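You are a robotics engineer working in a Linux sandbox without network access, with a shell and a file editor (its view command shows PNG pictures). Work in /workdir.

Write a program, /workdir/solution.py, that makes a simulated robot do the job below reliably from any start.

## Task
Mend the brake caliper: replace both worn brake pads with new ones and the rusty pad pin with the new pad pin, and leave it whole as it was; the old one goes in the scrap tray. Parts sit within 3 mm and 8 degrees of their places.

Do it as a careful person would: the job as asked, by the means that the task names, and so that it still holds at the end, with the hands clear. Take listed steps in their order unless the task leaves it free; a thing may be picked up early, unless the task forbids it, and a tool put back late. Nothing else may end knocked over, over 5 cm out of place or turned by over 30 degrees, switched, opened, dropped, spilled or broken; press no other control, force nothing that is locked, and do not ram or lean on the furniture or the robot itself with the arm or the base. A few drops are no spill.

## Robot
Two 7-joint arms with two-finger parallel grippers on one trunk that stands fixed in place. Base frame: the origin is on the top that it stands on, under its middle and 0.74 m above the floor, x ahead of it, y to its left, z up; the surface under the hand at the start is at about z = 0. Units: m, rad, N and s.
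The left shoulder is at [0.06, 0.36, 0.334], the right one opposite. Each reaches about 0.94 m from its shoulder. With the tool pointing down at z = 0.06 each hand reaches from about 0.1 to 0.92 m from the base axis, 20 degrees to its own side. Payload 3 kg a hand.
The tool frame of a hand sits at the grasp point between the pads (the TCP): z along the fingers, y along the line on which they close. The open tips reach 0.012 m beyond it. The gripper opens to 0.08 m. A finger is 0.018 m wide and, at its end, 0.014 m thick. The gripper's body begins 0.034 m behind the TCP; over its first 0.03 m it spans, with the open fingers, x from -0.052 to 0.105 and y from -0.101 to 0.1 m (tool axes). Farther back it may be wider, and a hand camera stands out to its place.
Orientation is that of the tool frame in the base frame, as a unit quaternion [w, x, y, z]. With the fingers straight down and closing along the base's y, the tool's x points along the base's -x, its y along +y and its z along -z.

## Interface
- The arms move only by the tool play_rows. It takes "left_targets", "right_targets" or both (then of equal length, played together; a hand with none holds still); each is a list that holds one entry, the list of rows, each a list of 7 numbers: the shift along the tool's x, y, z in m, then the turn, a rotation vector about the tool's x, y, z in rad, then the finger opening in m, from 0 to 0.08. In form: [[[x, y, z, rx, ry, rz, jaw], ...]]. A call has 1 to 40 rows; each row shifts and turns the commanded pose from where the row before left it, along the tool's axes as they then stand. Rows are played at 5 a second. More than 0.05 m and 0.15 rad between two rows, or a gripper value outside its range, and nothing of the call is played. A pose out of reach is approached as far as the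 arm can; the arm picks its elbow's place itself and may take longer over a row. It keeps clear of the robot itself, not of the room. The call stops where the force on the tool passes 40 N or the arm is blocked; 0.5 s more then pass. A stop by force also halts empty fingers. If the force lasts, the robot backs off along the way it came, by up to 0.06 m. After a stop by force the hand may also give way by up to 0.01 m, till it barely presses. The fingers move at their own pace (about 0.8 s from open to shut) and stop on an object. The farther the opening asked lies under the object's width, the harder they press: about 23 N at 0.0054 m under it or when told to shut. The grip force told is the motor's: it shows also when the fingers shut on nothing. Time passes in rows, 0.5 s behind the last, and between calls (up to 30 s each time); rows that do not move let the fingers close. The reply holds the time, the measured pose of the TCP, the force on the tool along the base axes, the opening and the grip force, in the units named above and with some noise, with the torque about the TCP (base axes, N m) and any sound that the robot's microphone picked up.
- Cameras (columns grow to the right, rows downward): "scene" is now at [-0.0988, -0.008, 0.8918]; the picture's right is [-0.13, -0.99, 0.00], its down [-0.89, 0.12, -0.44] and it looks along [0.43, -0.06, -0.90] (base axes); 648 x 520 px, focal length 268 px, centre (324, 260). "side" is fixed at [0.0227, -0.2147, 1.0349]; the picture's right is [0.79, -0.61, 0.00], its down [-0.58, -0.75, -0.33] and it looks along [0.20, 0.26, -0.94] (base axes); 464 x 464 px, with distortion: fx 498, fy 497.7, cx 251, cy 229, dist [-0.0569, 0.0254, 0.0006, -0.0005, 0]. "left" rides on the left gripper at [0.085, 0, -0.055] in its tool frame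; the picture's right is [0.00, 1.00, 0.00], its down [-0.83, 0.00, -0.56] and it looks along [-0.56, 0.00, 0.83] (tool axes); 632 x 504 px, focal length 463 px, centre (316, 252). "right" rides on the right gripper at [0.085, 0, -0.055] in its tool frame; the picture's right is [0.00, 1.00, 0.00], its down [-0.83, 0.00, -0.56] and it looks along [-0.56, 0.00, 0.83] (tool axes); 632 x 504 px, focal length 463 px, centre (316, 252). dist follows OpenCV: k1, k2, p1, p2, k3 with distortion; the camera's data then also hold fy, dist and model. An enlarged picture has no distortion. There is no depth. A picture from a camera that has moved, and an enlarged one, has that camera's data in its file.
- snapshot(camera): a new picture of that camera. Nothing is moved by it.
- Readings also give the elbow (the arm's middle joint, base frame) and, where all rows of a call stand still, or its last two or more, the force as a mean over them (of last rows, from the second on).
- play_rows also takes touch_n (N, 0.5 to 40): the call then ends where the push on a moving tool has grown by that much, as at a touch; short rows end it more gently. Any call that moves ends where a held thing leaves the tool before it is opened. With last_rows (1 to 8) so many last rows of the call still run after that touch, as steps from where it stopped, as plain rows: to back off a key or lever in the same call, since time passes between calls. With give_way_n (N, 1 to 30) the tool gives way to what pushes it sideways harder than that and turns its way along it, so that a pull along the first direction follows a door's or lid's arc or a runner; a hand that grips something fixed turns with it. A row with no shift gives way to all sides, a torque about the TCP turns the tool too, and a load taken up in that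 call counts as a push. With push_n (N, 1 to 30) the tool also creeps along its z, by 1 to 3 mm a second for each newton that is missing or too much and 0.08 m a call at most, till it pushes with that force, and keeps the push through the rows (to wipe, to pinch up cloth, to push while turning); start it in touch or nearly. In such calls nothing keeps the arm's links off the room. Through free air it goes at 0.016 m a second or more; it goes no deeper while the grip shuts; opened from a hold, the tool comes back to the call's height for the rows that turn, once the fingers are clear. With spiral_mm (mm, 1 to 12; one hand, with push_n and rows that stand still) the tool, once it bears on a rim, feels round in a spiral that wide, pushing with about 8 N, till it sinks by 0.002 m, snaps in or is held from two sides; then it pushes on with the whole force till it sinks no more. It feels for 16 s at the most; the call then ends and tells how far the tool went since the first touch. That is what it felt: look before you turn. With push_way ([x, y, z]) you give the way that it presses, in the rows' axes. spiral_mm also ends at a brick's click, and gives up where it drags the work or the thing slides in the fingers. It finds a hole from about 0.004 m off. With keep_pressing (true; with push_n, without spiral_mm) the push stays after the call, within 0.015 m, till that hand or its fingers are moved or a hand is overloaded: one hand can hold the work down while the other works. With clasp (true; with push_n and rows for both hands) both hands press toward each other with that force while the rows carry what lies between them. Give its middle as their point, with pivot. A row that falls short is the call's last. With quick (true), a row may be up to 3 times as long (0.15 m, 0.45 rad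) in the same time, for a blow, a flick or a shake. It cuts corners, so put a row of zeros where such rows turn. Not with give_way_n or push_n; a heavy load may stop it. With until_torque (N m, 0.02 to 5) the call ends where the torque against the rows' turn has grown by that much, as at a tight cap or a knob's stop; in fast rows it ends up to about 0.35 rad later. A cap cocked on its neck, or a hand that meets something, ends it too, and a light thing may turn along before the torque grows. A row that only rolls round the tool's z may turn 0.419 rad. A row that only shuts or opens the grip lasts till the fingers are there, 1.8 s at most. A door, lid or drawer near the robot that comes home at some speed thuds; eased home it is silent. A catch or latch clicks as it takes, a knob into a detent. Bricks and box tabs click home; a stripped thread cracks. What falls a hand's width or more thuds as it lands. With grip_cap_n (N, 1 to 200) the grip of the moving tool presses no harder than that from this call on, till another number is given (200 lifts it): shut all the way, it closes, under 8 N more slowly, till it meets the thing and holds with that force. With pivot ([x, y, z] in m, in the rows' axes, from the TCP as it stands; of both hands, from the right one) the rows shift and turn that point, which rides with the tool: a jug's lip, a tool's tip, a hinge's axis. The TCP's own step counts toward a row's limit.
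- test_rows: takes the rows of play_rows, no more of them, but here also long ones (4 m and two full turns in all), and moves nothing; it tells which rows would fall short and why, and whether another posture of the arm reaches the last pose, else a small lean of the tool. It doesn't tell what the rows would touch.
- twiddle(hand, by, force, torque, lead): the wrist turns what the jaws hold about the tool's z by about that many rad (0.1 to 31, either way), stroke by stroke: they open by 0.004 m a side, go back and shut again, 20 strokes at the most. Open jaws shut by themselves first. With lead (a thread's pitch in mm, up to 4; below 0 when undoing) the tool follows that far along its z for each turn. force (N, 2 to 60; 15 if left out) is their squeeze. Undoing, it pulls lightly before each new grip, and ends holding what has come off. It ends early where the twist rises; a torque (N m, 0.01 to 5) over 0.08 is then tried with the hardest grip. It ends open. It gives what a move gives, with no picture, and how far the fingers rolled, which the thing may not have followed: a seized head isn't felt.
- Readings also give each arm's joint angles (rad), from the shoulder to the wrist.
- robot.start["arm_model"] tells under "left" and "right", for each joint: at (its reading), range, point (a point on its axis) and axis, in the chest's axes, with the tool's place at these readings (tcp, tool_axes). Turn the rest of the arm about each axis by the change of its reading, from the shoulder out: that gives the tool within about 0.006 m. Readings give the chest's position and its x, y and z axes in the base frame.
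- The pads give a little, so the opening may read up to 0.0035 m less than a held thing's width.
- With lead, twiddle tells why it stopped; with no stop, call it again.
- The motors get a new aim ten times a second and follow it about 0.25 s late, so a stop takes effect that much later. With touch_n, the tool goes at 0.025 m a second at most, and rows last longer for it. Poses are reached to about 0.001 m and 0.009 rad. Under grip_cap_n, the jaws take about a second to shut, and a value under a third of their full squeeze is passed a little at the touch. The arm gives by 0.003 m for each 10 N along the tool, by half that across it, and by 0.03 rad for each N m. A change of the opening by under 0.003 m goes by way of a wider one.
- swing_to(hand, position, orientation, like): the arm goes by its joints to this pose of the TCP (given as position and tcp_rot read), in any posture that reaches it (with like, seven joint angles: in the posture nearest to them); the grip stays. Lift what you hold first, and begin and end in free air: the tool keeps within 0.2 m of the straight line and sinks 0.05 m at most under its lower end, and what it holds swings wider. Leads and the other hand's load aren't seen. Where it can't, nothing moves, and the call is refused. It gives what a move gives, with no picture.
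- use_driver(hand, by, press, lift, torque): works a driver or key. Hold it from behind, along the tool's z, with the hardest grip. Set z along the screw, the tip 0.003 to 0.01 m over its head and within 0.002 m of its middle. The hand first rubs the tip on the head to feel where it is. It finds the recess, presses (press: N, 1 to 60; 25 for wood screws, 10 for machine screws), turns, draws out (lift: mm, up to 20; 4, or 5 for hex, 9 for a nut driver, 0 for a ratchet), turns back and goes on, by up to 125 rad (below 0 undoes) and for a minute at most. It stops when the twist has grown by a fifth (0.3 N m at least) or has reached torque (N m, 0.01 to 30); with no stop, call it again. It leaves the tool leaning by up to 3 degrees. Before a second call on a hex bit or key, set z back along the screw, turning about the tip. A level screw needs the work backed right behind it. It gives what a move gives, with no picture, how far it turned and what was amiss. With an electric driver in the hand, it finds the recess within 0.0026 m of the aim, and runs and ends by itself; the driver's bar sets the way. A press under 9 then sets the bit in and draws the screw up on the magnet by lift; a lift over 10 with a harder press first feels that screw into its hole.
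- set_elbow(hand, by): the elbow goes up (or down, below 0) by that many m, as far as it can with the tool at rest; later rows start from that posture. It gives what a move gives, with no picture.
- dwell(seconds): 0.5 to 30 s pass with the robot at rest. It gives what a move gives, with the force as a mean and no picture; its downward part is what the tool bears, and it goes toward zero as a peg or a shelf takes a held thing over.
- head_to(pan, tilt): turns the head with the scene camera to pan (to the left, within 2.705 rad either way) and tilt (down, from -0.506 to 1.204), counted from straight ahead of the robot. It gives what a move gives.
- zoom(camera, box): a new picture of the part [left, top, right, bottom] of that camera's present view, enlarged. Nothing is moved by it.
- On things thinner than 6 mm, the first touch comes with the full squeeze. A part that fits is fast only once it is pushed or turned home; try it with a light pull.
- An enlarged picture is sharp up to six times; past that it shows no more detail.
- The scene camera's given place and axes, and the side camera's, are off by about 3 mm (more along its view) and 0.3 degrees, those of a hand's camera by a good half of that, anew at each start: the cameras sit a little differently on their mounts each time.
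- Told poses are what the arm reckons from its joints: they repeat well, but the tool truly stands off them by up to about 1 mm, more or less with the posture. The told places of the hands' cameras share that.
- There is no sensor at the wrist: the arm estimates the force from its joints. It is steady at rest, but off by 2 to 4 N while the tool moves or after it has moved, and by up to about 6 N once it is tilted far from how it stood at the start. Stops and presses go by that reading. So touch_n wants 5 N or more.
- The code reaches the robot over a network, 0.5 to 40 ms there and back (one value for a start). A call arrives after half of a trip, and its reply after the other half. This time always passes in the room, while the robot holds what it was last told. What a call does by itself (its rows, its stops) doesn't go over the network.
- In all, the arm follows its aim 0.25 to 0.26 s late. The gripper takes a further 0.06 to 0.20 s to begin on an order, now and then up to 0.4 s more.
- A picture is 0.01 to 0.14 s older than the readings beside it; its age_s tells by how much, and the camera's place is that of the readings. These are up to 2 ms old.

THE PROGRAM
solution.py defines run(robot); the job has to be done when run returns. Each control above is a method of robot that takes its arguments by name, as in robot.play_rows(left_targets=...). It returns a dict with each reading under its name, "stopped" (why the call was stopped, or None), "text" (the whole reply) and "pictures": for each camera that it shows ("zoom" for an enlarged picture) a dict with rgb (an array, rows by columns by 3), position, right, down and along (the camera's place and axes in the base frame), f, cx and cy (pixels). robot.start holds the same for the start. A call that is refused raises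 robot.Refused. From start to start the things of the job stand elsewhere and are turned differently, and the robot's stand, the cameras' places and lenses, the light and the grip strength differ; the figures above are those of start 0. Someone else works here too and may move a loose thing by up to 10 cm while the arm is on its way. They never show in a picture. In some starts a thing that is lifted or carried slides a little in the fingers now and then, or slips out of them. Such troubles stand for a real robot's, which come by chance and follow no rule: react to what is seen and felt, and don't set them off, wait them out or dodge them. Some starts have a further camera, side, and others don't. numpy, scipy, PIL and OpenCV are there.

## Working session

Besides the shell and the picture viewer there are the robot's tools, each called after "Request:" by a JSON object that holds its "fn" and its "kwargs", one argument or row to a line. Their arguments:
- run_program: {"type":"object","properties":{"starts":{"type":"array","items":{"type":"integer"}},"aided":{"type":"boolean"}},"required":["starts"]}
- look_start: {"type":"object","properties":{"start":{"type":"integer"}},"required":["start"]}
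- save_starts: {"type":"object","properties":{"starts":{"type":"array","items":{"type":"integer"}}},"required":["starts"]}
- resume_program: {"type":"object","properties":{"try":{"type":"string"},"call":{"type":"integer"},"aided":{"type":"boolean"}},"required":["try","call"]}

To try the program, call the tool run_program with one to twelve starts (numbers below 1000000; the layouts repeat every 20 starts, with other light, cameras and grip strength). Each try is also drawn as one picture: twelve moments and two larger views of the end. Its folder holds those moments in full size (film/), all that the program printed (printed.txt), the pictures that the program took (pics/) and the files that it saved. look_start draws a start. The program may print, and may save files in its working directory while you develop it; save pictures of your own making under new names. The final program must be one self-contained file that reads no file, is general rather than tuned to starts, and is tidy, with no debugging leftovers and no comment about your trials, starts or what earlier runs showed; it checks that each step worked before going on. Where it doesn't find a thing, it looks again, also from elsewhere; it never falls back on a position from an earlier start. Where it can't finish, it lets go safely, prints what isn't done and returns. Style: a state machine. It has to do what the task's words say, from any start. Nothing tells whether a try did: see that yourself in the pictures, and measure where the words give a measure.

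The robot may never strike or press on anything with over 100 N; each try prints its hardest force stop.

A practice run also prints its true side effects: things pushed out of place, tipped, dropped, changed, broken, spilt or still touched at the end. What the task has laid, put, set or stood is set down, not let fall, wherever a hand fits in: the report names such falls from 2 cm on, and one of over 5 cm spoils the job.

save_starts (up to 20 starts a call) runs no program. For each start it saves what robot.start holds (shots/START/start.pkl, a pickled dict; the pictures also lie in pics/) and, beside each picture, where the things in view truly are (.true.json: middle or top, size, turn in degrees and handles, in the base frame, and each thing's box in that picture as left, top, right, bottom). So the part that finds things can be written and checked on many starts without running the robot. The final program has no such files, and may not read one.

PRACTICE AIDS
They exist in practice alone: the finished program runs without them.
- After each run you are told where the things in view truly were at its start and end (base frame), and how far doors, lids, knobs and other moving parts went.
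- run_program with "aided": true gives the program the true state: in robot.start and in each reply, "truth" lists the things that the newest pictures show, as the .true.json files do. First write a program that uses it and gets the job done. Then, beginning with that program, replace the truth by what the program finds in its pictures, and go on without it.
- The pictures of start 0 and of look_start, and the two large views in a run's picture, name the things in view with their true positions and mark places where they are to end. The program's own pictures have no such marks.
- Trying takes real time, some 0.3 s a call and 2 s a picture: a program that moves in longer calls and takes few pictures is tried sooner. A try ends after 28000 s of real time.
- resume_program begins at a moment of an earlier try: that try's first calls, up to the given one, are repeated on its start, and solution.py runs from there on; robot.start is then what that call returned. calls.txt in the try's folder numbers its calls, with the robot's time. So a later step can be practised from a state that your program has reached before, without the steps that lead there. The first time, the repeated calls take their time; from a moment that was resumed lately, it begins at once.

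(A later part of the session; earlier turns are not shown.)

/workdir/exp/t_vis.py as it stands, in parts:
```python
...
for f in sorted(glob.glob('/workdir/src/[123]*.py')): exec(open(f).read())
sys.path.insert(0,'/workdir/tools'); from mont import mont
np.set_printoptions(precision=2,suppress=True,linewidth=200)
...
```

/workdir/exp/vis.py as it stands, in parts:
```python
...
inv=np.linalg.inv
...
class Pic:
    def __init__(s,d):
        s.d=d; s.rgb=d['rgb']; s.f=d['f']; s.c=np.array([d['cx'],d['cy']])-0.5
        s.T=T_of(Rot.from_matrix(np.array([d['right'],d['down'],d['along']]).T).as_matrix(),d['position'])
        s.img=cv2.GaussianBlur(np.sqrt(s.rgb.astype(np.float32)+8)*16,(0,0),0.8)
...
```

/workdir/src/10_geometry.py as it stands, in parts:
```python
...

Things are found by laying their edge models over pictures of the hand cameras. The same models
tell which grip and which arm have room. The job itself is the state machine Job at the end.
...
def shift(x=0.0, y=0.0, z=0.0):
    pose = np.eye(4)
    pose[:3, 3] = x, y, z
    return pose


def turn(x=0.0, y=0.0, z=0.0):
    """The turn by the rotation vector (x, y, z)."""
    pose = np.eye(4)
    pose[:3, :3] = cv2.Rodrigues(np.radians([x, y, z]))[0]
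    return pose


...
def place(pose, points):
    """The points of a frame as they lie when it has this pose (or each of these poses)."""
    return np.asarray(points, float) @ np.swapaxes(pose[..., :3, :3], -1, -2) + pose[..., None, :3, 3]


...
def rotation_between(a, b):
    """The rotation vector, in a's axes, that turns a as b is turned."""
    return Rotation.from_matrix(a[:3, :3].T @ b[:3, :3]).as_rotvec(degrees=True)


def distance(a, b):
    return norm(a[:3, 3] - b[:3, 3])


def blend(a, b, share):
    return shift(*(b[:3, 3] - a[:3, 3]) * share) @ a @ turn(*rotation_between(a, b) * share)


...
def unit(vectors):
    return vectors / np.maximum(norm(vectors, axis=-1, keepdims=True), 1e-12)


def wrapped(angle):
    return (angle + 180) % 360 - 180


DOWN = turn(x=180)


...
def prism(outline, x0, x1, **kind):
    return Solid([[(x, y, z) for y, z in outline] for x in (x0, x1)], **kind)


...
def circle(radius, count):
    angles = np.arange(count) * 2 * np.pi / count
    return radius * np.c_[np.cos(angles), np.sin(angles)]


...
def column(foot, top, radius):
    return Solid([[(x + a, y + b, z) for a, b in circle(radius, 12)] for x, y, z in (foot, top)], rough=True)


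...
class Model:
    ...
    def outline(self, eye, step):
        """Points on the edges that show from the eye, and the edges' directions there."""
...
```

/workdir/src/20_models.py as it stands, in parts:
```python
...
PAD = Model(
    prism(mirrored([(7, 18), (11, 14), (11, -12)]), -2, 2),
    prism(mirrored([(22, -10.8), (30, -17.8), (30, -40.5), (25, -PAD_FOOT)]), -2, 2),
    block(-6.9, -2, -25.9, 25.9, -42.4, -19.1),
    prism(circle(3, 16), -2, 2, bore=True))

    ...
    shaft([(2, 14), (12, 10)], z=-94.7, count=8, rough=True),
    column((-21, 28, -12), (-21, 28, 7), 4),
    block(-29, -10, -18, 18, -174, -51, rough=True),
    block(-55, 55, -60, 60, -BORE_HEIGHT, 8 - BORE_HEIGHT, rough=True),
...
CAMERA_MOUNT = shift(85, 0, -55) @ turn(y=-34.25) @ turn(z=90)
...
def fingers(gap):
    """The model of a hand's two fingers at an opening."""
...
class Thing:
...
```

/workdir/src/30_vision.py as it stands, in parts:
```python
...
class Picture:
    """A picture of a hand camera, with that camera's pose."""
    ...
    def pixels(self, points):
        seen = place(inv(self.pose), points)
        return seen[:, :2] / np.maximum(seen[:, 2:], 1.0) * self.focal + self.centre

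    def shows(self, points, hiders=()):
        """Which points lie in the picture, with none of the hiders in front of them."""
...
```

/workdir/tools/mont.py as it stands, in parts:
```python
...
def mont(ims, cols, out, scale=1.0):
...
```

View /workdir/tmp/c.png

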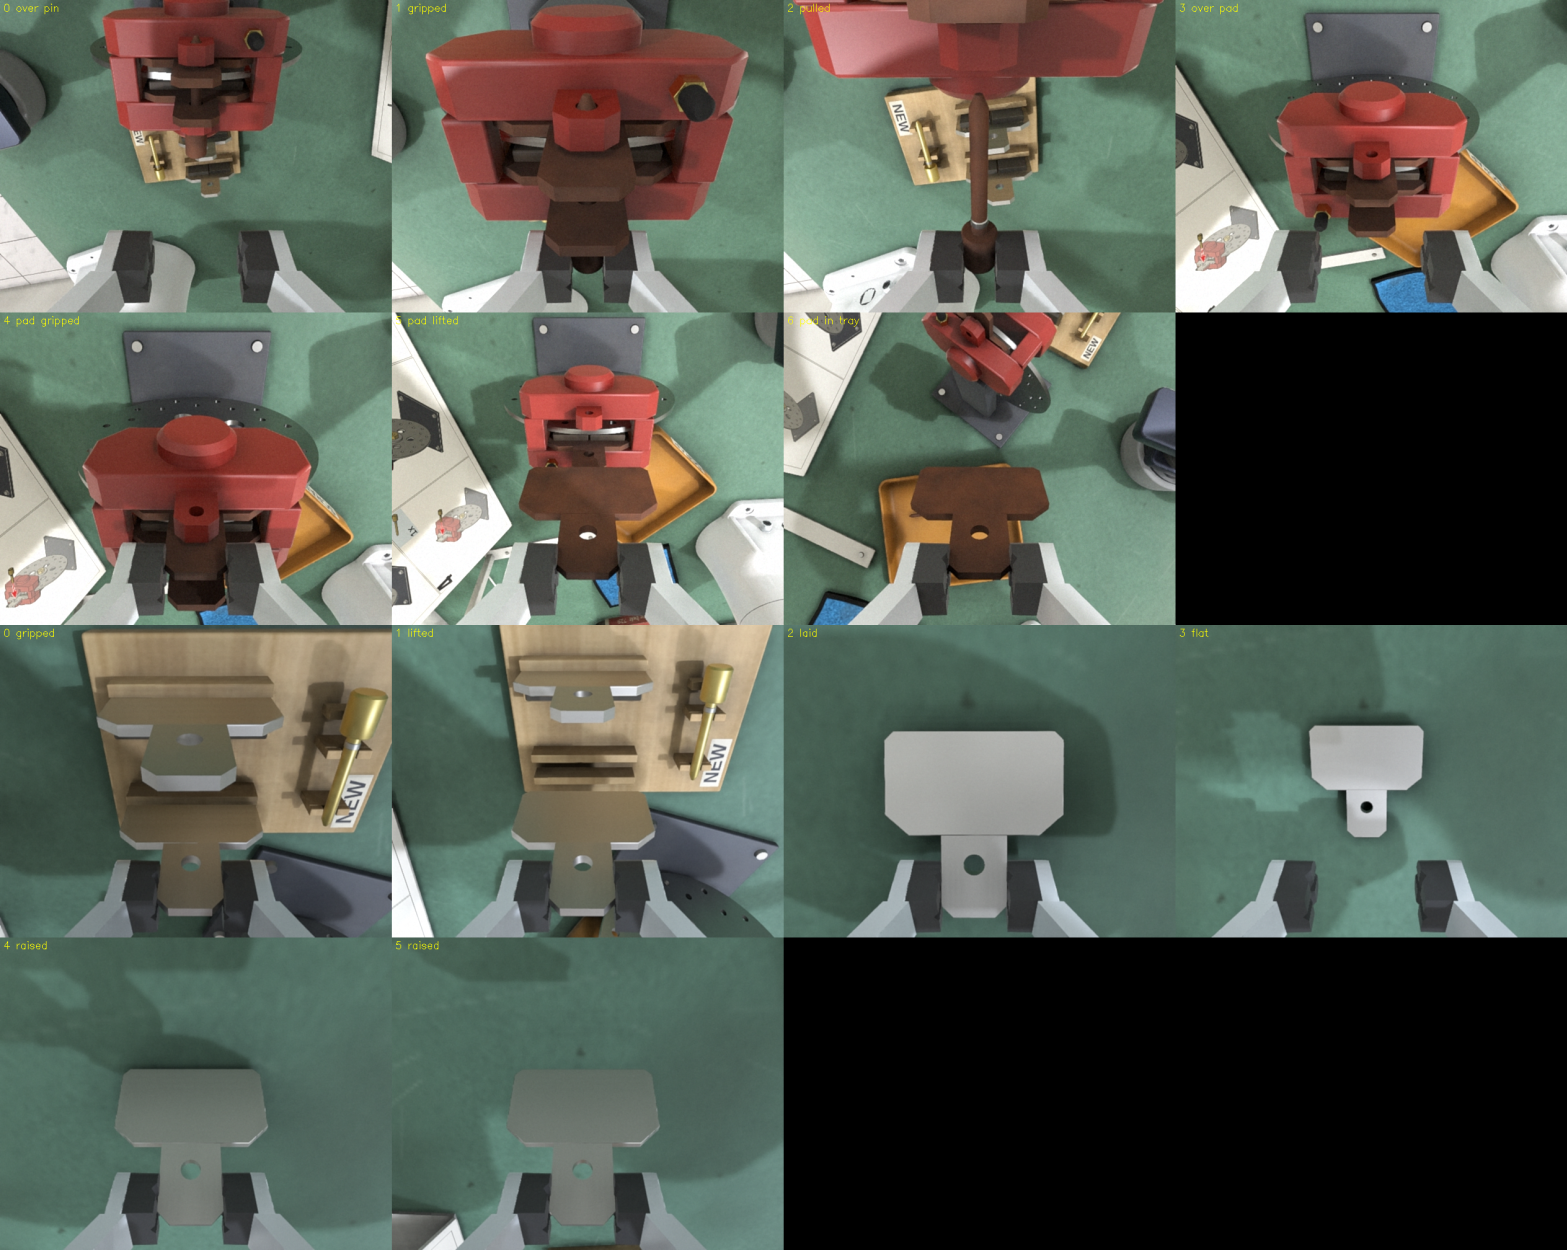

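```bash
cd /workdir && mkdir -p dev && cat > dev/common.py <<'E'
import glob,pickle,sys,time,json,os
for f in sorted(glob.glob('/workdir/src/*.py')): exec(compile(open(f).read(),f,'exec'))
sys.path.insert(0,'/workdir/tools'); from mont import mont
np.set_printoptions(precision=2,suppress=True,linewidth=200)
def mm(T):
    T=np.array(T,float).copy(); T[:3,3]*=1000; return T
def six(a,b):
    return np.r_[(inv(a)@b)[:3,3],rotation_between(a,b)]
def draw(pic,items,text='',scale=1,hiders=()):
    im=cv2.cvtColor(pic.rgb,cv2.COLOR_RGB2BGR)
    if scale!=1: im=cv2.resize(im,None,fx=scale,fy=scale,interpolation=cv2.INTER_CUBIC)
    cols=[(0,255,255),(255,0,255),(255,255,0),(0,255,0),(0,0,255),(255,255,255),(255,0,0)]
    for k,(model,pose) in enumerate(items):
        pts,_=model.outline((inv(pose)@pic.pose)[:3,3],model.radius/30)
        if not len(pts): continue
        P=place(pose,pts); P=P[pic.shows(P,hiders)]
        for u,v in (pic.pixels(P)+.5)*scale-.5: cv2.circle(im,(int(round(u*16)),int(round(v*16))),12,cols[k%7],-1,cv2.LINE_AA,4)
    cv2.putText(im,text,(5,18),0,0.55,(0,0,0),3); cv2.putText(im,text,(5,18),0,0.55,(0,255,255),1)
    return im
def mount_of(start,h='right'):
    d=pickle.load(open(f'/workdir/shots/{start}/start.pkl','rb'))
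    pose,q=fit(fingers(80),np.eye(4),[Picture(d['pictures'][h],CAMERA_MOUNT)],(6,4,6,.1,.1,.1))
    return inv(pose)@CAMERA_MOUNT
E
sed -i 's/(30, -40.5), (25, -PAD_FOOT)/(30, -42.5), (27, -PAD_FOOT)/' src/20_models.py
cat > dev/t1.py <<'E'
exec(open('/workdir/dev/common.py').read())
L=pickle.load(open('runs/007_start19/log.pkl','rb')); M=mount_of(19)
ims=[]
for i,pitch in ((1,0),(2,-70),(4,-24),(5,-24)):
    s=L[i]; tool=mm(s['right_pose']); p=Picture(s,tool@M)
    g=tool@shift(z=8)@DOWN@turn(y=pitch)@shift(z=-6)
    t=time.time(); pose,q=fit(PAD,g,[p],(4,2,4,4,12,4),[Thing('f',fingers(22),tool)]); print(i,q,six(g,pose),six(tool@DOWN,pose),time.time()-t)
    ims.append(draw(p,[(PAD,pose)],str(i),2)[300:,300:960])
L=pickle.load(open('runs/005_start15/log.pkl','rb')); M=mount_of(15)
for i,pitch in ((5,0),(6,0)):
    s=L[i]; tool=mm(s['right_pose']); p=Picture(s,tool@M)
    g=tool@shift(z=8)@DOWN@turn(y=pitch)@shift(z=-12)
    t=time.time(); pose,q=fit(PAD,g,[p],(4,2,4,4,12,4),[Thing('f',fingers(22),tool)]); print(i,q,six(g,pose),six(tool@DOWN,pose),time.time()-t)
    ims.append(draw(p,[(PAD,pose)],str(i),2)[300:,300:960])
mont(ims,3,'tmp/a.png',0.85)
E
python3 dev/t1.py
```

```text
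1 0.5847403 [ 0.04  0.01  0.4  -0.01  0.68  0.02] [  0.04   0.01 -13.6   -0.01   0.68   0.02] 0.011304855346679688
2 0.7561976 [ 0.62  0.   -0.6   0.05 11.35  0.32] [  6.42   0.    -9.67  -0.15 -58.65   0.3 ] 0.010015487670898438
4 0.5424469 [ 0.62 -0.01 -0.99  0.05  0.16 -0.04] [  3.41  -0.01 -14.13   0.06 -23.84  -0.03] 0.010675668716430664
5 0.4959481 [ 0.79  0.04 -1.17 -0.08  1.15  0.09] [  3.63   0.04 -14.23  -0.1  -22.85   0.07] 0.010648488998413086
5 0.594899 [ 0.07 -0.05 -0.46 -0.26  0.66  0.01] [  0.07  -0.05 -20.46  -0.26   0.66   0.01] 0.011014699935913086
6 0.56990623 [ 0.24 -0.03 -0.33 -0.28  0.72 -0.17] [  0.24  -0.03 -20.33  -0.28   0.72  -0.17] 0.010852336883544922
```

View /workdir/tmp/a.png

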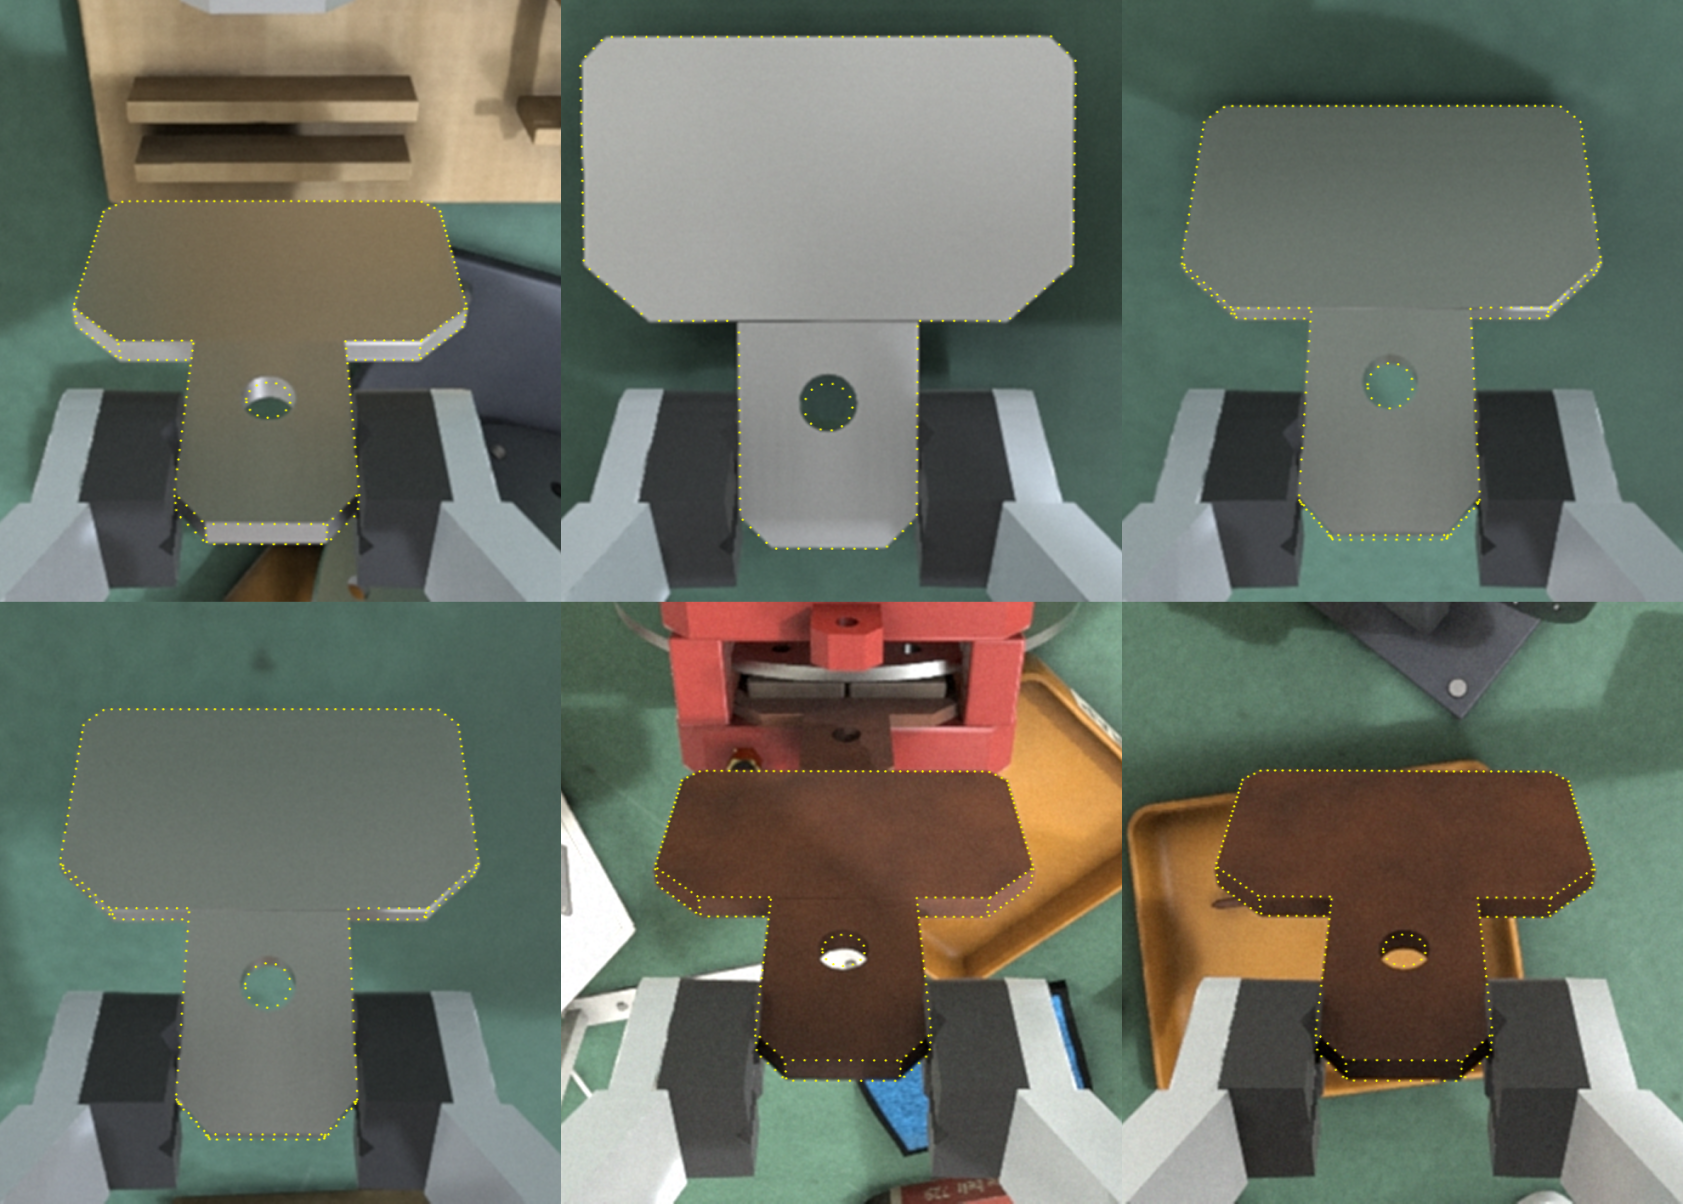

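```bash
cd /workdir && python3 - <<'E'
import re
s=open('src/20_models.py').read()
s=s.replace("prism(circle(3, 16), -2, 2, bore=True)","prism(circle(3.5, 16) - (0, 0.5), -2, 2, bore=True)")
s=s.replace("    column((-21, 28, -12), (-21, 28, 7), 4),\n","    column((-21, 28, -12), (-21, 28, -2), 4.2),\n    column((-21, 28, -2), (-21, 28, 7), 3),\n")
open('src/20_models.py','w').write(s)
import pickle,numpy as np
for i in range(20):
    d=pickle.load(open(f'shots/{i}/start.pkl','rb'))
    print(i,d['left_position'],d['left_tcp_rot'],d['right_position'],d['right_tcp_rot'],d['chest position'],d['chest axes'][0],np.round(d['pictures']['scene']['position'],2),np.round(d['pictures']['side']['position'],2) if 'side' in d['pictures'] else '')
E
cat exp/e3.py; cat runs/002_start0/printed.txt | cut -c1-400 | head -30
```

```text
0 [0.5215, 0.0175, 0.436] [0.002, -0.001, 1.0, -0.001] [0.4119, -0.3505, 0.4241] [-0.001, 0.0, 1.0, -0.001] [-0.0001, -0.0001, 0.334] [1.0, 0.0, 0.0] [-0.1  -0.01  0.89] [ 0.02 -0.21  1.03]
1 [0.5331, -0.0273, 0.3766] [0.0, 0.001, 1.0, 0.0] [0.3883, -0.4191, 0.436] [-0.001, 0.0, 1.0, 0.0] [-0.0, 0.0, 0.3341] [1.0, 0.0, 0.0] [0.25 0.7  0.41] [-0.02 -0.07  1.07]
2 [0.6354, 0.1397, 0.376] [0.0, 0.0, 1.0, 0.0] [0.5977, -0.303, 0.4523] [0.0, 0.0, 1.0, 0.0] [-0.0, 0.0, 0.3339] [1.0, 0.0, 0.0] [ 0.15 -0.87  0.49] [-0.14  0.38  0.91]
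3 [0.4008, 0.2735, 0.3952] [0.0, 0.0, 1.0, 0.0] [0.6134, -0.2191, 0.474] [0.0, -0.001, 1.0, 0.0] [0.0001, -0.0, 0.3341] [1.0, 0.0, 0.0] [-0.1   0.    0.89] [ 0.06 -0.04  1.15]
4 [0.4849, 0.0134, 0.449] [0.0, 0.0, 1.0, 0.0] [0.4722, -0.3773, 0.445] [0.0, 0.0, 1.0, 0.0] [-0.0, -0.0, 0.334] [1.0, 0.0, 0.0] [-0.02 -0.77  0.73] [ 0.23 -0.17  1.13]
5 [0.5945, 0.2089, 0.4144] [0.0, 0.001, 1.0, 0.0] [0.4619, -0.3144, 0.4404] [0.0, 0.001, 1.0, 0.001] [-0.0001, 0.0002, 0.334] [1.0, 0.0, 0.0] [ 0.01 -0.8   0.59] [ 0.02 -0.13  1.08]
6 [0.4848, 0.0108, 0.4529] [0.0, 0.0, 1.0, 0.0] [0.4207, -0.4392, 0.4091] [0.001, 0.0, 1.0, 0.0] [0.0001, 0.0001, 0.334] [1.0, 0.0, 0.0] [ 0.54 -0.91  0.53] [ 0.03 -0.19  1.09]
7 [0.4832, -0.0468, 0.4192] [0.001, 0.0, 1.0, -0.001] [0.3205, -0.4094, 0.4253] [-0.001, 0.0, 1.0, 0.0] [0.0001, -0.0, 0.334] [1.0, 0.0, 0.0] [ 0.43 -0.89  0.56] [ 0.04 -0.18  1.05]
8 [0.4637, 0.2944, 0.4402] [0.001, 0.0, 1.0, -0.001] [0.6238, -0.2538, 0.4632] [-0.001, 0.0, 1.0, 0.0] [-0.0, -0.0001, 0.3341] [1.0, 0.0, 0.0] [ 0.2  -0.84  0.56] [0.36 0.08 1.17]
9 [0.4889, 0.2929, 0.392] [0.0, 0.0, 1.0, 0.0] [0.6424, -0.2084, 0.4068] [-0.001, 0.001, 1.0, 0.0] [0.0001, -0.0001, 0.3339] [1.0, 0.0, 0.0] [ 0.3  -0.86  0.4 ] [-0.01  0.1   1.12]
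10 [0.4073, 0.0522, 0.4505] [-0.001, 0.0, 1.0, 0.0] [0.4466, -0.4243, 0.3749] [0.0, 0.001, 1.0, 0.0] [0.0, -0.0, 0.334] [1.0, 0.0, 0.0] [-0.05 -0.89  0.44] [-0.06  0.05  1.06]
11 [0.5659, 0.3227, 0.4195] [0.0, 0.0, 1.0, 0.0] [0.4807, -0.0661, 0.4004] [0.0, 0.001, 1.0, 0.001] [-0.0, 0.0, 0.3339] [1.0, 0.0, 0.0] [-0.6  -0.75  0.66] [-0.05  0.03  1.09]
12 [0.4808, 0.261, 0.4215] [0.001, 0.0, 1.0, 0.0] [0.5337, -0.2311, 0.3995] [0.0, 0.001, 1.0, 0.0] [0.0001, -0.0001, 0.334] [1.0, 0.0, 0.0] [ 0.1  -0.78  0.45] [-0.02 -0.07  1.06]
13 [0.4818, 0.0574, 0.4423] [0.0, 0.0, 1.0, 0.0] [0.4128, -0.3495, 0.4114] [0.0, 0.0, 1.0, 0.0] [-0.0001, 0.0, 0.334] [1.0, 0.0, 0.0] [ 0.38 -0.87  0.47] [ 0.01 -0.04  1.04]
14 [0.5242, 0.3666, 0.4406] [0.0, 0.0, 1.0, 0.0] [0.6064, -0.1151, 0.4736] [0.0, 0.001, 1.0, 0.0] [0.0, 0.0001, 0.334] [1.0, 0.0, 0.0] [ 0.13 -0.77  0.41] [-0.18 -0.    1.44]
15 [0.5773, 0.125, 0.4067] [0.0, 0.0, 1.0, 0.0] [0.5188, -0.2403, 0.4025] [0.0, 0.0, 1.0, 0.001] [-0.0, 0.0002, 0.334] [1.0, 0.0, 0.0] [ 0.27 -1.12  0.6 ] [ 0.01 -0.05  1.05]
16 [0.6018, 0.1213, 0.426] [0.0, 0.0, 1.0, 0.0] [0.4904, -0.4398, 0.4651] [-0.001, 0.0, 1.0, 0.0] [-0.0, -0.0001, 0.3339] [1.0, 0.0, 0.0] [-0.02 -0.9   0.52] [ 0.05 -0.18  1.12]
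17 [0.6207, 0.2401, 0.4134] [0.0, 0.0, 1.0, 0.0] [0.5488, -0.2867, 0.4294] [0.0, 0.0, 1.0, 0.0] [-0.0001, -0.0001, 0.3341] [1.0, 0.0, 0.0] [ 0.48 -0.85  0.44] [-0.   -0.1   1.09]
18 [0.5739, 0.1559, 0.4387] [0.0, 0.0, 1.0, 0.0] [0.476, -0.279, 0.3792] [0.0, 0.0, 1.0, 0.0] [-0.0002, 0.0001, 0.3341] [1.0, 0.0, 0.0] [-0.1   0.    0.89] [ 0.17 -0.02  1.11]
19 [0.4584, 0.291, 0.4413] [0.0, 0.0, 1.0, 0.0] [0.5541, -0.1287, 0.4265] [0.0, -0.001, 1.0, 0.0] [0.0002, -0.0001, 0.3339] [1.0, 0.0, 0.0] [ 0.08 -0.67  0.51] [0.21 0.18 1.07]
def run(robot):
    b=Bot2(robot); s=robot.start; h='right'
    C=np.mean([t['centre'] for t in things(s,'worn brake pad')],0); C[2]=0.181; C=T_of(Rz(-105),C)
    np_=things(s,'new brake pad'); hy=np_[0]['yaw']
    H=T_of(Rz(hy),np.mean([t['centre'] for t in np_],0)*[1,1,0])@Tr(y=-25)
    tr=things(s,'scrap tray')[0]; Y=T_of(Rz(tr['yaw']),tr['top'])
    up=lambda T,z:T_of(T[:3,:3],[*T[:2,3],z])
    D=lambda a:TR(down(a))
    b.go('left',T_of(down(180),[0.42,0.42,0.55]))
    G=C@Tr(32,0,8)@D(180)
    b.go(h,up(C@Tr(32)@D(0),.3),up(C@Tr(32)@D(90),.3),up(G,.26),jaw=0.03,tag='over')
    b.snap(h,'over pin')
    b.go(h,G,step=0.015,tag='at pin'); b.grip(h,0.0,2); b.snap(h,'gripped')
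    for d in(1,2,3,4,6,10,55):
        b.go(h,G@Tr(-d),step=0.005,tag=f'pull {d}')
    b.snap(h,'pulled')
    P=Y@Tr(20,0,15)@D(90)
    b.go(h,up(G@Tr(-55),.28),up(P,.28),up(P,.05)); b.go(h,P,step=.008,tag='tray'); b.grip(h,0.025); b.go(h,up(P,.28))
    for k,(x,a) in enumerate([(9.5,0),(-9.5,0)]):
        G=C@Tr(x,0,20.5)@D(a)
        b.go(h,up(G,.28),up(G,.23),jaw=0.036); b.snap(h,'over pad'); b.go(h,G,step=.01,tag='at pad'); b.grip(h,0.0,2); b.snap(h,'pad gripped')
        b.go(h,up(G,.21),step=.005,tag='lift'); b.go(h,up(G,.29),step=.01,tag='lift'); b.snap(h,'pad lifted')
        P=Y@Tr(25,-45+90*k,4)@D(0)@TR(Ry(45))@Tr(0,0,-66)
        b.go(h,up(P,.29),up(P,.09)); b.go(h,P,step=.008,tag='tray'); b.snap(h,'pad in tray'); b.extra(b.grip(h,0.036)); b.go(h,up(P,.28))
    b.go(h,view(C[:3,3],255,85,0.18)); zoom_on(b,h,C[:3,3],0.05,'empty')
    b.go(h,view(C[:3,3],255,45,0.18)); zoom_on(b,h,C[:3,3],0.05,'empty')
    b.go(h,view(C[:3,3],300,70,0.18)); zoom_on(b,h,C[:3,3],0.05,'empty')
    for k,(x0,a) in enumerate([(-25,180),(25,0)]):
        G=H@Tr(x0+2.5,25,57.5+21)@D(0)
        b.go(h,up(G,.29),up(G,.11),jaw=0.036); b.snap(h,'over new'); b.go(h,G,step=.01,tag='at new'); b.grip(h,0.0,2)
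        b.go(h,up(G,.11),step=.01,tag='lift'); b.snap(h,'new lifted')
        P=C@TR(Rz(a))@Tr(9.5,0,21)@D(0)
        b.go(h,up(G,.29),up(C@D(a/2),.29),up(P,.29),up(P,.26),tag='above'); b.snap(h,'new above')
        for z in(.243,.23,.202):
            b.go(h,up(P,z),step=.004,touch_n=10,tag=f'insert {z}')
        b.snap(h,'inserted'); b.extra(b.grip(h,0.036)); b.go(h,up(P,.25)); b.snap(h,'released'); b.go(h,up(C@D(a/2),.29))
    G=H@Tr(26.5,-38,26.5+8)@D(180)
    b.go(h,up(H@D(90),.29),up(G,.29),up(G,.08),jaw=0.03); b.snap(h,'over new pin'); b.go(h,G,step=.01,tag='at pin'); b.grip(h,0.0,2); b.snap(h,'pin gripped')
    b.go(h,up(G,.08),step=.01); b.snap(h,'pin lifted')
    P=C@Tr(31.5,0,8)@D(180)
    b.go(h,up(G,.25),up(P@Tr(-52),.25)); b.go(h,P@Tr(-52),step=.015,tag='before'); b.snap(h,'before'); zoom_on(b,h,apply(C,[.045,0,0]),0.03,'before')
    b.save()
{'stopped': None, 'text': 't: 0.0\nleft_position: [0.5215, 0.0175, 0.436]\nleft_tcp_rot: [0.002, -0.001, 1.0, -0.001]\nleft_contact_force: [0.0, 0.0, 0.0]\nleft_torque: [0.0, 0.0, 0.0]\nleft_finger_gap: 0.0801\nleft_grasp_force: 0.1\nleft_joint angles: [0.506, 0.035, 0.134, 1.759, -0.005, 1.346, 0.644]\nleft_elbow: [0.136, 0.3049, 0.647]\nright_position: [0.4119, -0.3505, 0.4241]\nright_tcp_rot: [
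{'stopped': None, 'text': '4.47 times; it has an f, cx and cy of its own', '4.47 times; it has an f, cx and cy of its own': '', 'truth': [{'name': 'new brake pad', 'centre': [0.229, -0.221, 0.044], 'size': [0.009, 0.06, 0.063], 'yaw': -68.0, 'tilt': 0, 'foot_top_z': [0.012, 0.075]}, {'name': 'new brake pad', 'centre': [0.211, -0.175, 0.044], 'size': [0.009, 0.06, 0.063], 'yaw': -68.0, 'tilt': 0, '
{'zoom': {'position': array([-0.0988, -0.008 ,  0.8918]), 'right': array([-0.1298, -0.9915,  0.    ]), 'down': array([-0.8927,  0.1169, -0.4353]), 'along': array([ 0.4316, -0.0565, -0.9003]), 'f': 1196.7, 'cx': 219.0, 'cy': 483.4, 'age_s': 0.039, 'rgb': (520, 648, 3)}}
```

```bash
cd /workdir && cat > src/40_arm.py <<'E'


# --------------------------------------------------------------------------------------- moving

class Trouble(Exception):
    """A step did not go as planned."""


class Slipped(Trouble):
    """The part has left the fingers."""


TRAVEL_HEIGHT = 300.0
PARK_HEIGHT = 560.0
FAST, STEADY, GENTLE = 45.0, 20.0, 5.0      # mm in a row
ROW_TURN = 8.0
ROWS_IN_A_CALL = 40
FULL_GRIP = 200.0                           # N


class Arm:
    """One arm, its hand and its camera."""
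    UPPER_ARM, FOREARM, WRIST_OFFSET, HAND_LENGTH = 327.0, 393.0, 88.0, 210.0

    def __init__(self, robot, side):
        self.robot, self.side, self.readings = robot, side, robot.start
        self.outward = 1 if side == "left" else -1
        self.shoulder = np.array([60.0, 360.0 * self.outward, 334.0])
        self.parking = shift(440, 500 * self.outward, PARK_HEIGHT) @ turn(z=180) @ DOWN
        self.mount = CAMERA_MOUNT
        self.aim = self.tool        # rows are counted from the pose that was last asked for
        self.opening = min(self.gap, 80.0)
        self.holding = False

    @property
    def tool(self):
        pose = shift(*np.multiply(self.readings[self.side + "_position"], 1000))
        pose[:3, :3] = Rotation.from_quat(np.roll(self.readings[self.side + "_tcp_rot"], -1)).as_matrix()
        return pose

    @property
    def gap(self):
        return 1000 * self.readings[self.side + "_finger_gap"]

    def posture(self, tool):
        """For a tool pose: about where elbow and wrist are, and the last joint's angle from its middle."""
        along = tool[:3, 2]
        elbow = self.shoulder
        for _ in range(3):
            toward = elbow - tool[:3, 3]
            aside = unit(toward - (toward @ along) * along)
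            wrist = tool[:3, 3] - self.HAND_LENGTH * along + self.WRIST_OFFSET * aside
            span, line = norm(wrist - self.shoulder), unit(wrist - self.shoulder)
            ahead = (span ** 2 + self.UPPER_ARM ** 2 - self.FOREARM ** 2) / (2 * span)
            rise = np.sqrt(max(self.UPPER_ARM ** 2 - ahead ** 2, 0))
            elbow = self.shoulder + ahead * line + rise * unit(UP - line[2] * line)
        roll = np.degrees(np.arctan2(aside @ tool[:3, 1], aside @ tool[:3, 0])) + 45 * self.outward
        return elbow, wrist, wrapped(roll)

    def route(self, start, goal):
        """Poses that lead up to a safe height, round the shoulder and on to the goal."""
        height = np.clip(max(start[2, 3], goal[2, 3]), TRAVEL_HEIGHT, PARK_HEIGHT)
        first, last = (complex(*(pose[:2, 3] - self.shoulder[:2])) for pose in (start, goal))
        spin = np.angle(last / first, deg=True) + self.posture(goal)[2] - self.posture(start)[2]
        poses = []
        for share in np.linspace(0, 1, 4):
            spot = first * (last / first) ** share
            poses.append(turn(z=spin * share) @ blend(start, turn(z=-spin) @ goal, share))
            poses[-1][:3, 3] = self.shoulder[0] + spot.real, self.shoulder[1] + spot.imag, height
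        return poses + [goal]

    def rows(self, poses, pace, most_turn=ROW_TURN):
        stations = [self.aim]
        for goal in poses:
            start = stations[-1]
            count = int(np.ceil(max(distance(start, goal) / pace, norm(rotation_between(start, goal)) / most_turn)))
            stations += [blend(start, goal, (step + 1) / count) for step in range(count)]
        return [[*((inv(a) @ b)[:3, 3] / 1000).tolist(), *np.radians(rotation_between(a, b)).tolist(),
                 self.opening / 1000] for a, b in zip(stations, stations[1:] or stations)]

    def reaches(self, poses):
        try:
            reply = self.robot.test_rows(**{self.side + "_targets": [self.rows(poses, 1000, 180)]})
        except self.robot.Refused:
            return False
        return "fall short" not in reply["text"]

    def move(self, *poses, pace=STEADY, **options):
        """Goes through the poses. Tells whether a touch that was asked for ended the move."""
        rows = self.rows(poses, pace)
        for first in range(0, len(rows), ROWS_IN_A_CALL):
            self.readings = self.robot.play_rows(
                **{self.side + "_targets": [rows[first:first + ROWS_IN_A_CALL]]}, **options)
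            stopped = self.readings["stopped"] or ("out of reach" if "out of reach" in self.readings["text"] else "")
            if self.holding and (self.gap < 2 or "left the tool" in stopped):
                self.aim, self.holding = self.tool, False
                raise Slipped("it slipped out of the fingers")
            if stopped:
                self.aim = self.tool
                if "as much as was asked" in stopped:
                    return True
                raise Trouble(f"the {self.side} arm was stopped: {stopped}")
        self.aim = poses[-1] if poses else self.aim
        return False

    def feel(self, *poses, force=12.0):
        """Goes gently, and only until something is touched. Tells whether that happened."""
        return self.move(*poses, pace=GENTLE, touch_n=force)

    def travel(self, goal):
        self.move(*self.route(self.aim, goal)[:-1], pace=FAST)
        self.move(goal)

    def park(self):
        if distance(self.aim, self.parking) > 20:
            self.travel(self.parking)

    def open(self, opening):
        self.opening, self.holding = opening, False
        self.move(grip_cap_n=FULL_GRIP)

    def squeeze(self, force=FULL_GRIP):
        self.opening = 0.0
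        self.move(grip_cap_n=force)

    def settle(self):
        """Comes to rest in free air, and counts further rows from where the tool then is."""
        self.move()
        self.aim = self.tool

    def picture(self, middle=None, radius=None):
        """A picture of the whole view, or an enlarged one of a ball in it."""
        pose = self.tool @ self.mount
        lens = self.robot.start["pictures"][self.side]
        size = np.array(lens["rgb"].shape[1::-1])
        if middle is not None:
            seen = place(inv(pose), [middle])[0]
            depth = max(seen[2], 1.0)
            half = size * max(radius * lens["f"] / depth / size.min(), 0.1)
            if half[0] < size[0] / 2:
                centre = np.clip(seen[:2] / depth * lens["f"] + (lens["cx"], lens["cy"]), half, size - half)
                box = np.round([*centre - half, *centre + half]).tolist()
                return Picture(self.robot.zoom(camera=self.side, box=box)["pictures"]["zoom"], pose)
        return Picture(self.robot.snapshot(camera=self.side)["pictures"][self.side], pose)

    def calibrate(self):
        """Finds from the sight of the fingers where the camera sits on the hand."""
        self.open(60.0)
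        self.settle()
        pose, match = fit(fingers(self.gap), self.tool, [self.picture()], (6, 4, 6, 0.1, 0.1, 0.1))
        if match < 0.25:
            raise Trouble(f"the {self.side} camera does not show its fingers")
        self.mount = inv(pose) @ self.tool @ self.mount
E
python3 - <<'E'
s=open('/workdir/src/10_geometry.py').read()
s=s.replace("DOWN = turn(x=180)\n","UP = np.array([0.0, 0.0, 1.0])\nDOWN = turn(x=180)\n")
open('/workdir/src/10_geometry.py','w').write(s)
E
cat > exp/e6.py <<'E'

import pickle
def run(robot):
    L,R=Arm(robot,'left'),Arm(robot,'right')
    log=[]
    def keep(p,tag):
        log.append(dict(rgb=p.rgb,f=p.focal,cx=p.centre[0]+.5,cy=p.centre[1]+.5,pose=p.pose,tool=R.tool,gap=R.gap,tag=tag,truth=R.readings.get('truth')))
    L.park(); L.calibrate(); R.calibrate(); R.open(80)
    print((inv(CAMERA_MOUNT)@L.mount)[:3,3],(inv(CAMERA_MOUNT)@R.mount)[:3,3])
    for eye in((270,0,620),(380,0,720)):
        c=sorted([shift(*eye)@DOWN@turn(z=a)@inv(R.mount) for a in (90,270)],key=lambda T:abs(R.posture(T)[2]))
        print([(R.posture(T)[2],R.reaches(R.route(R.aim,T))) for T in c])
        R.travel(c[0]); R.settle(); keep(R.picture(),'wide')
        print(R.posture(R.tool),R.readings['right_elbow'],R.readings['right_joint angles'],np.degrees(-R.readings['right_joint angles'][6])-45)
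        if eye[0]==270:
            for name,rad in (('worn brake pad',90),('new brake pad',130),('scrap tray',140)):
                t=[t for t in robot.start['truth'] if t['name']==name][0]
                keep(R.picture(1000*np.array(t.get('centre',t.get('top'))),rad),name)
    pickle.dump(log,open('log.pkl','wb'))
E
cat src/*.py exp/e6.py > solution.py
```

```text
(no output)
```

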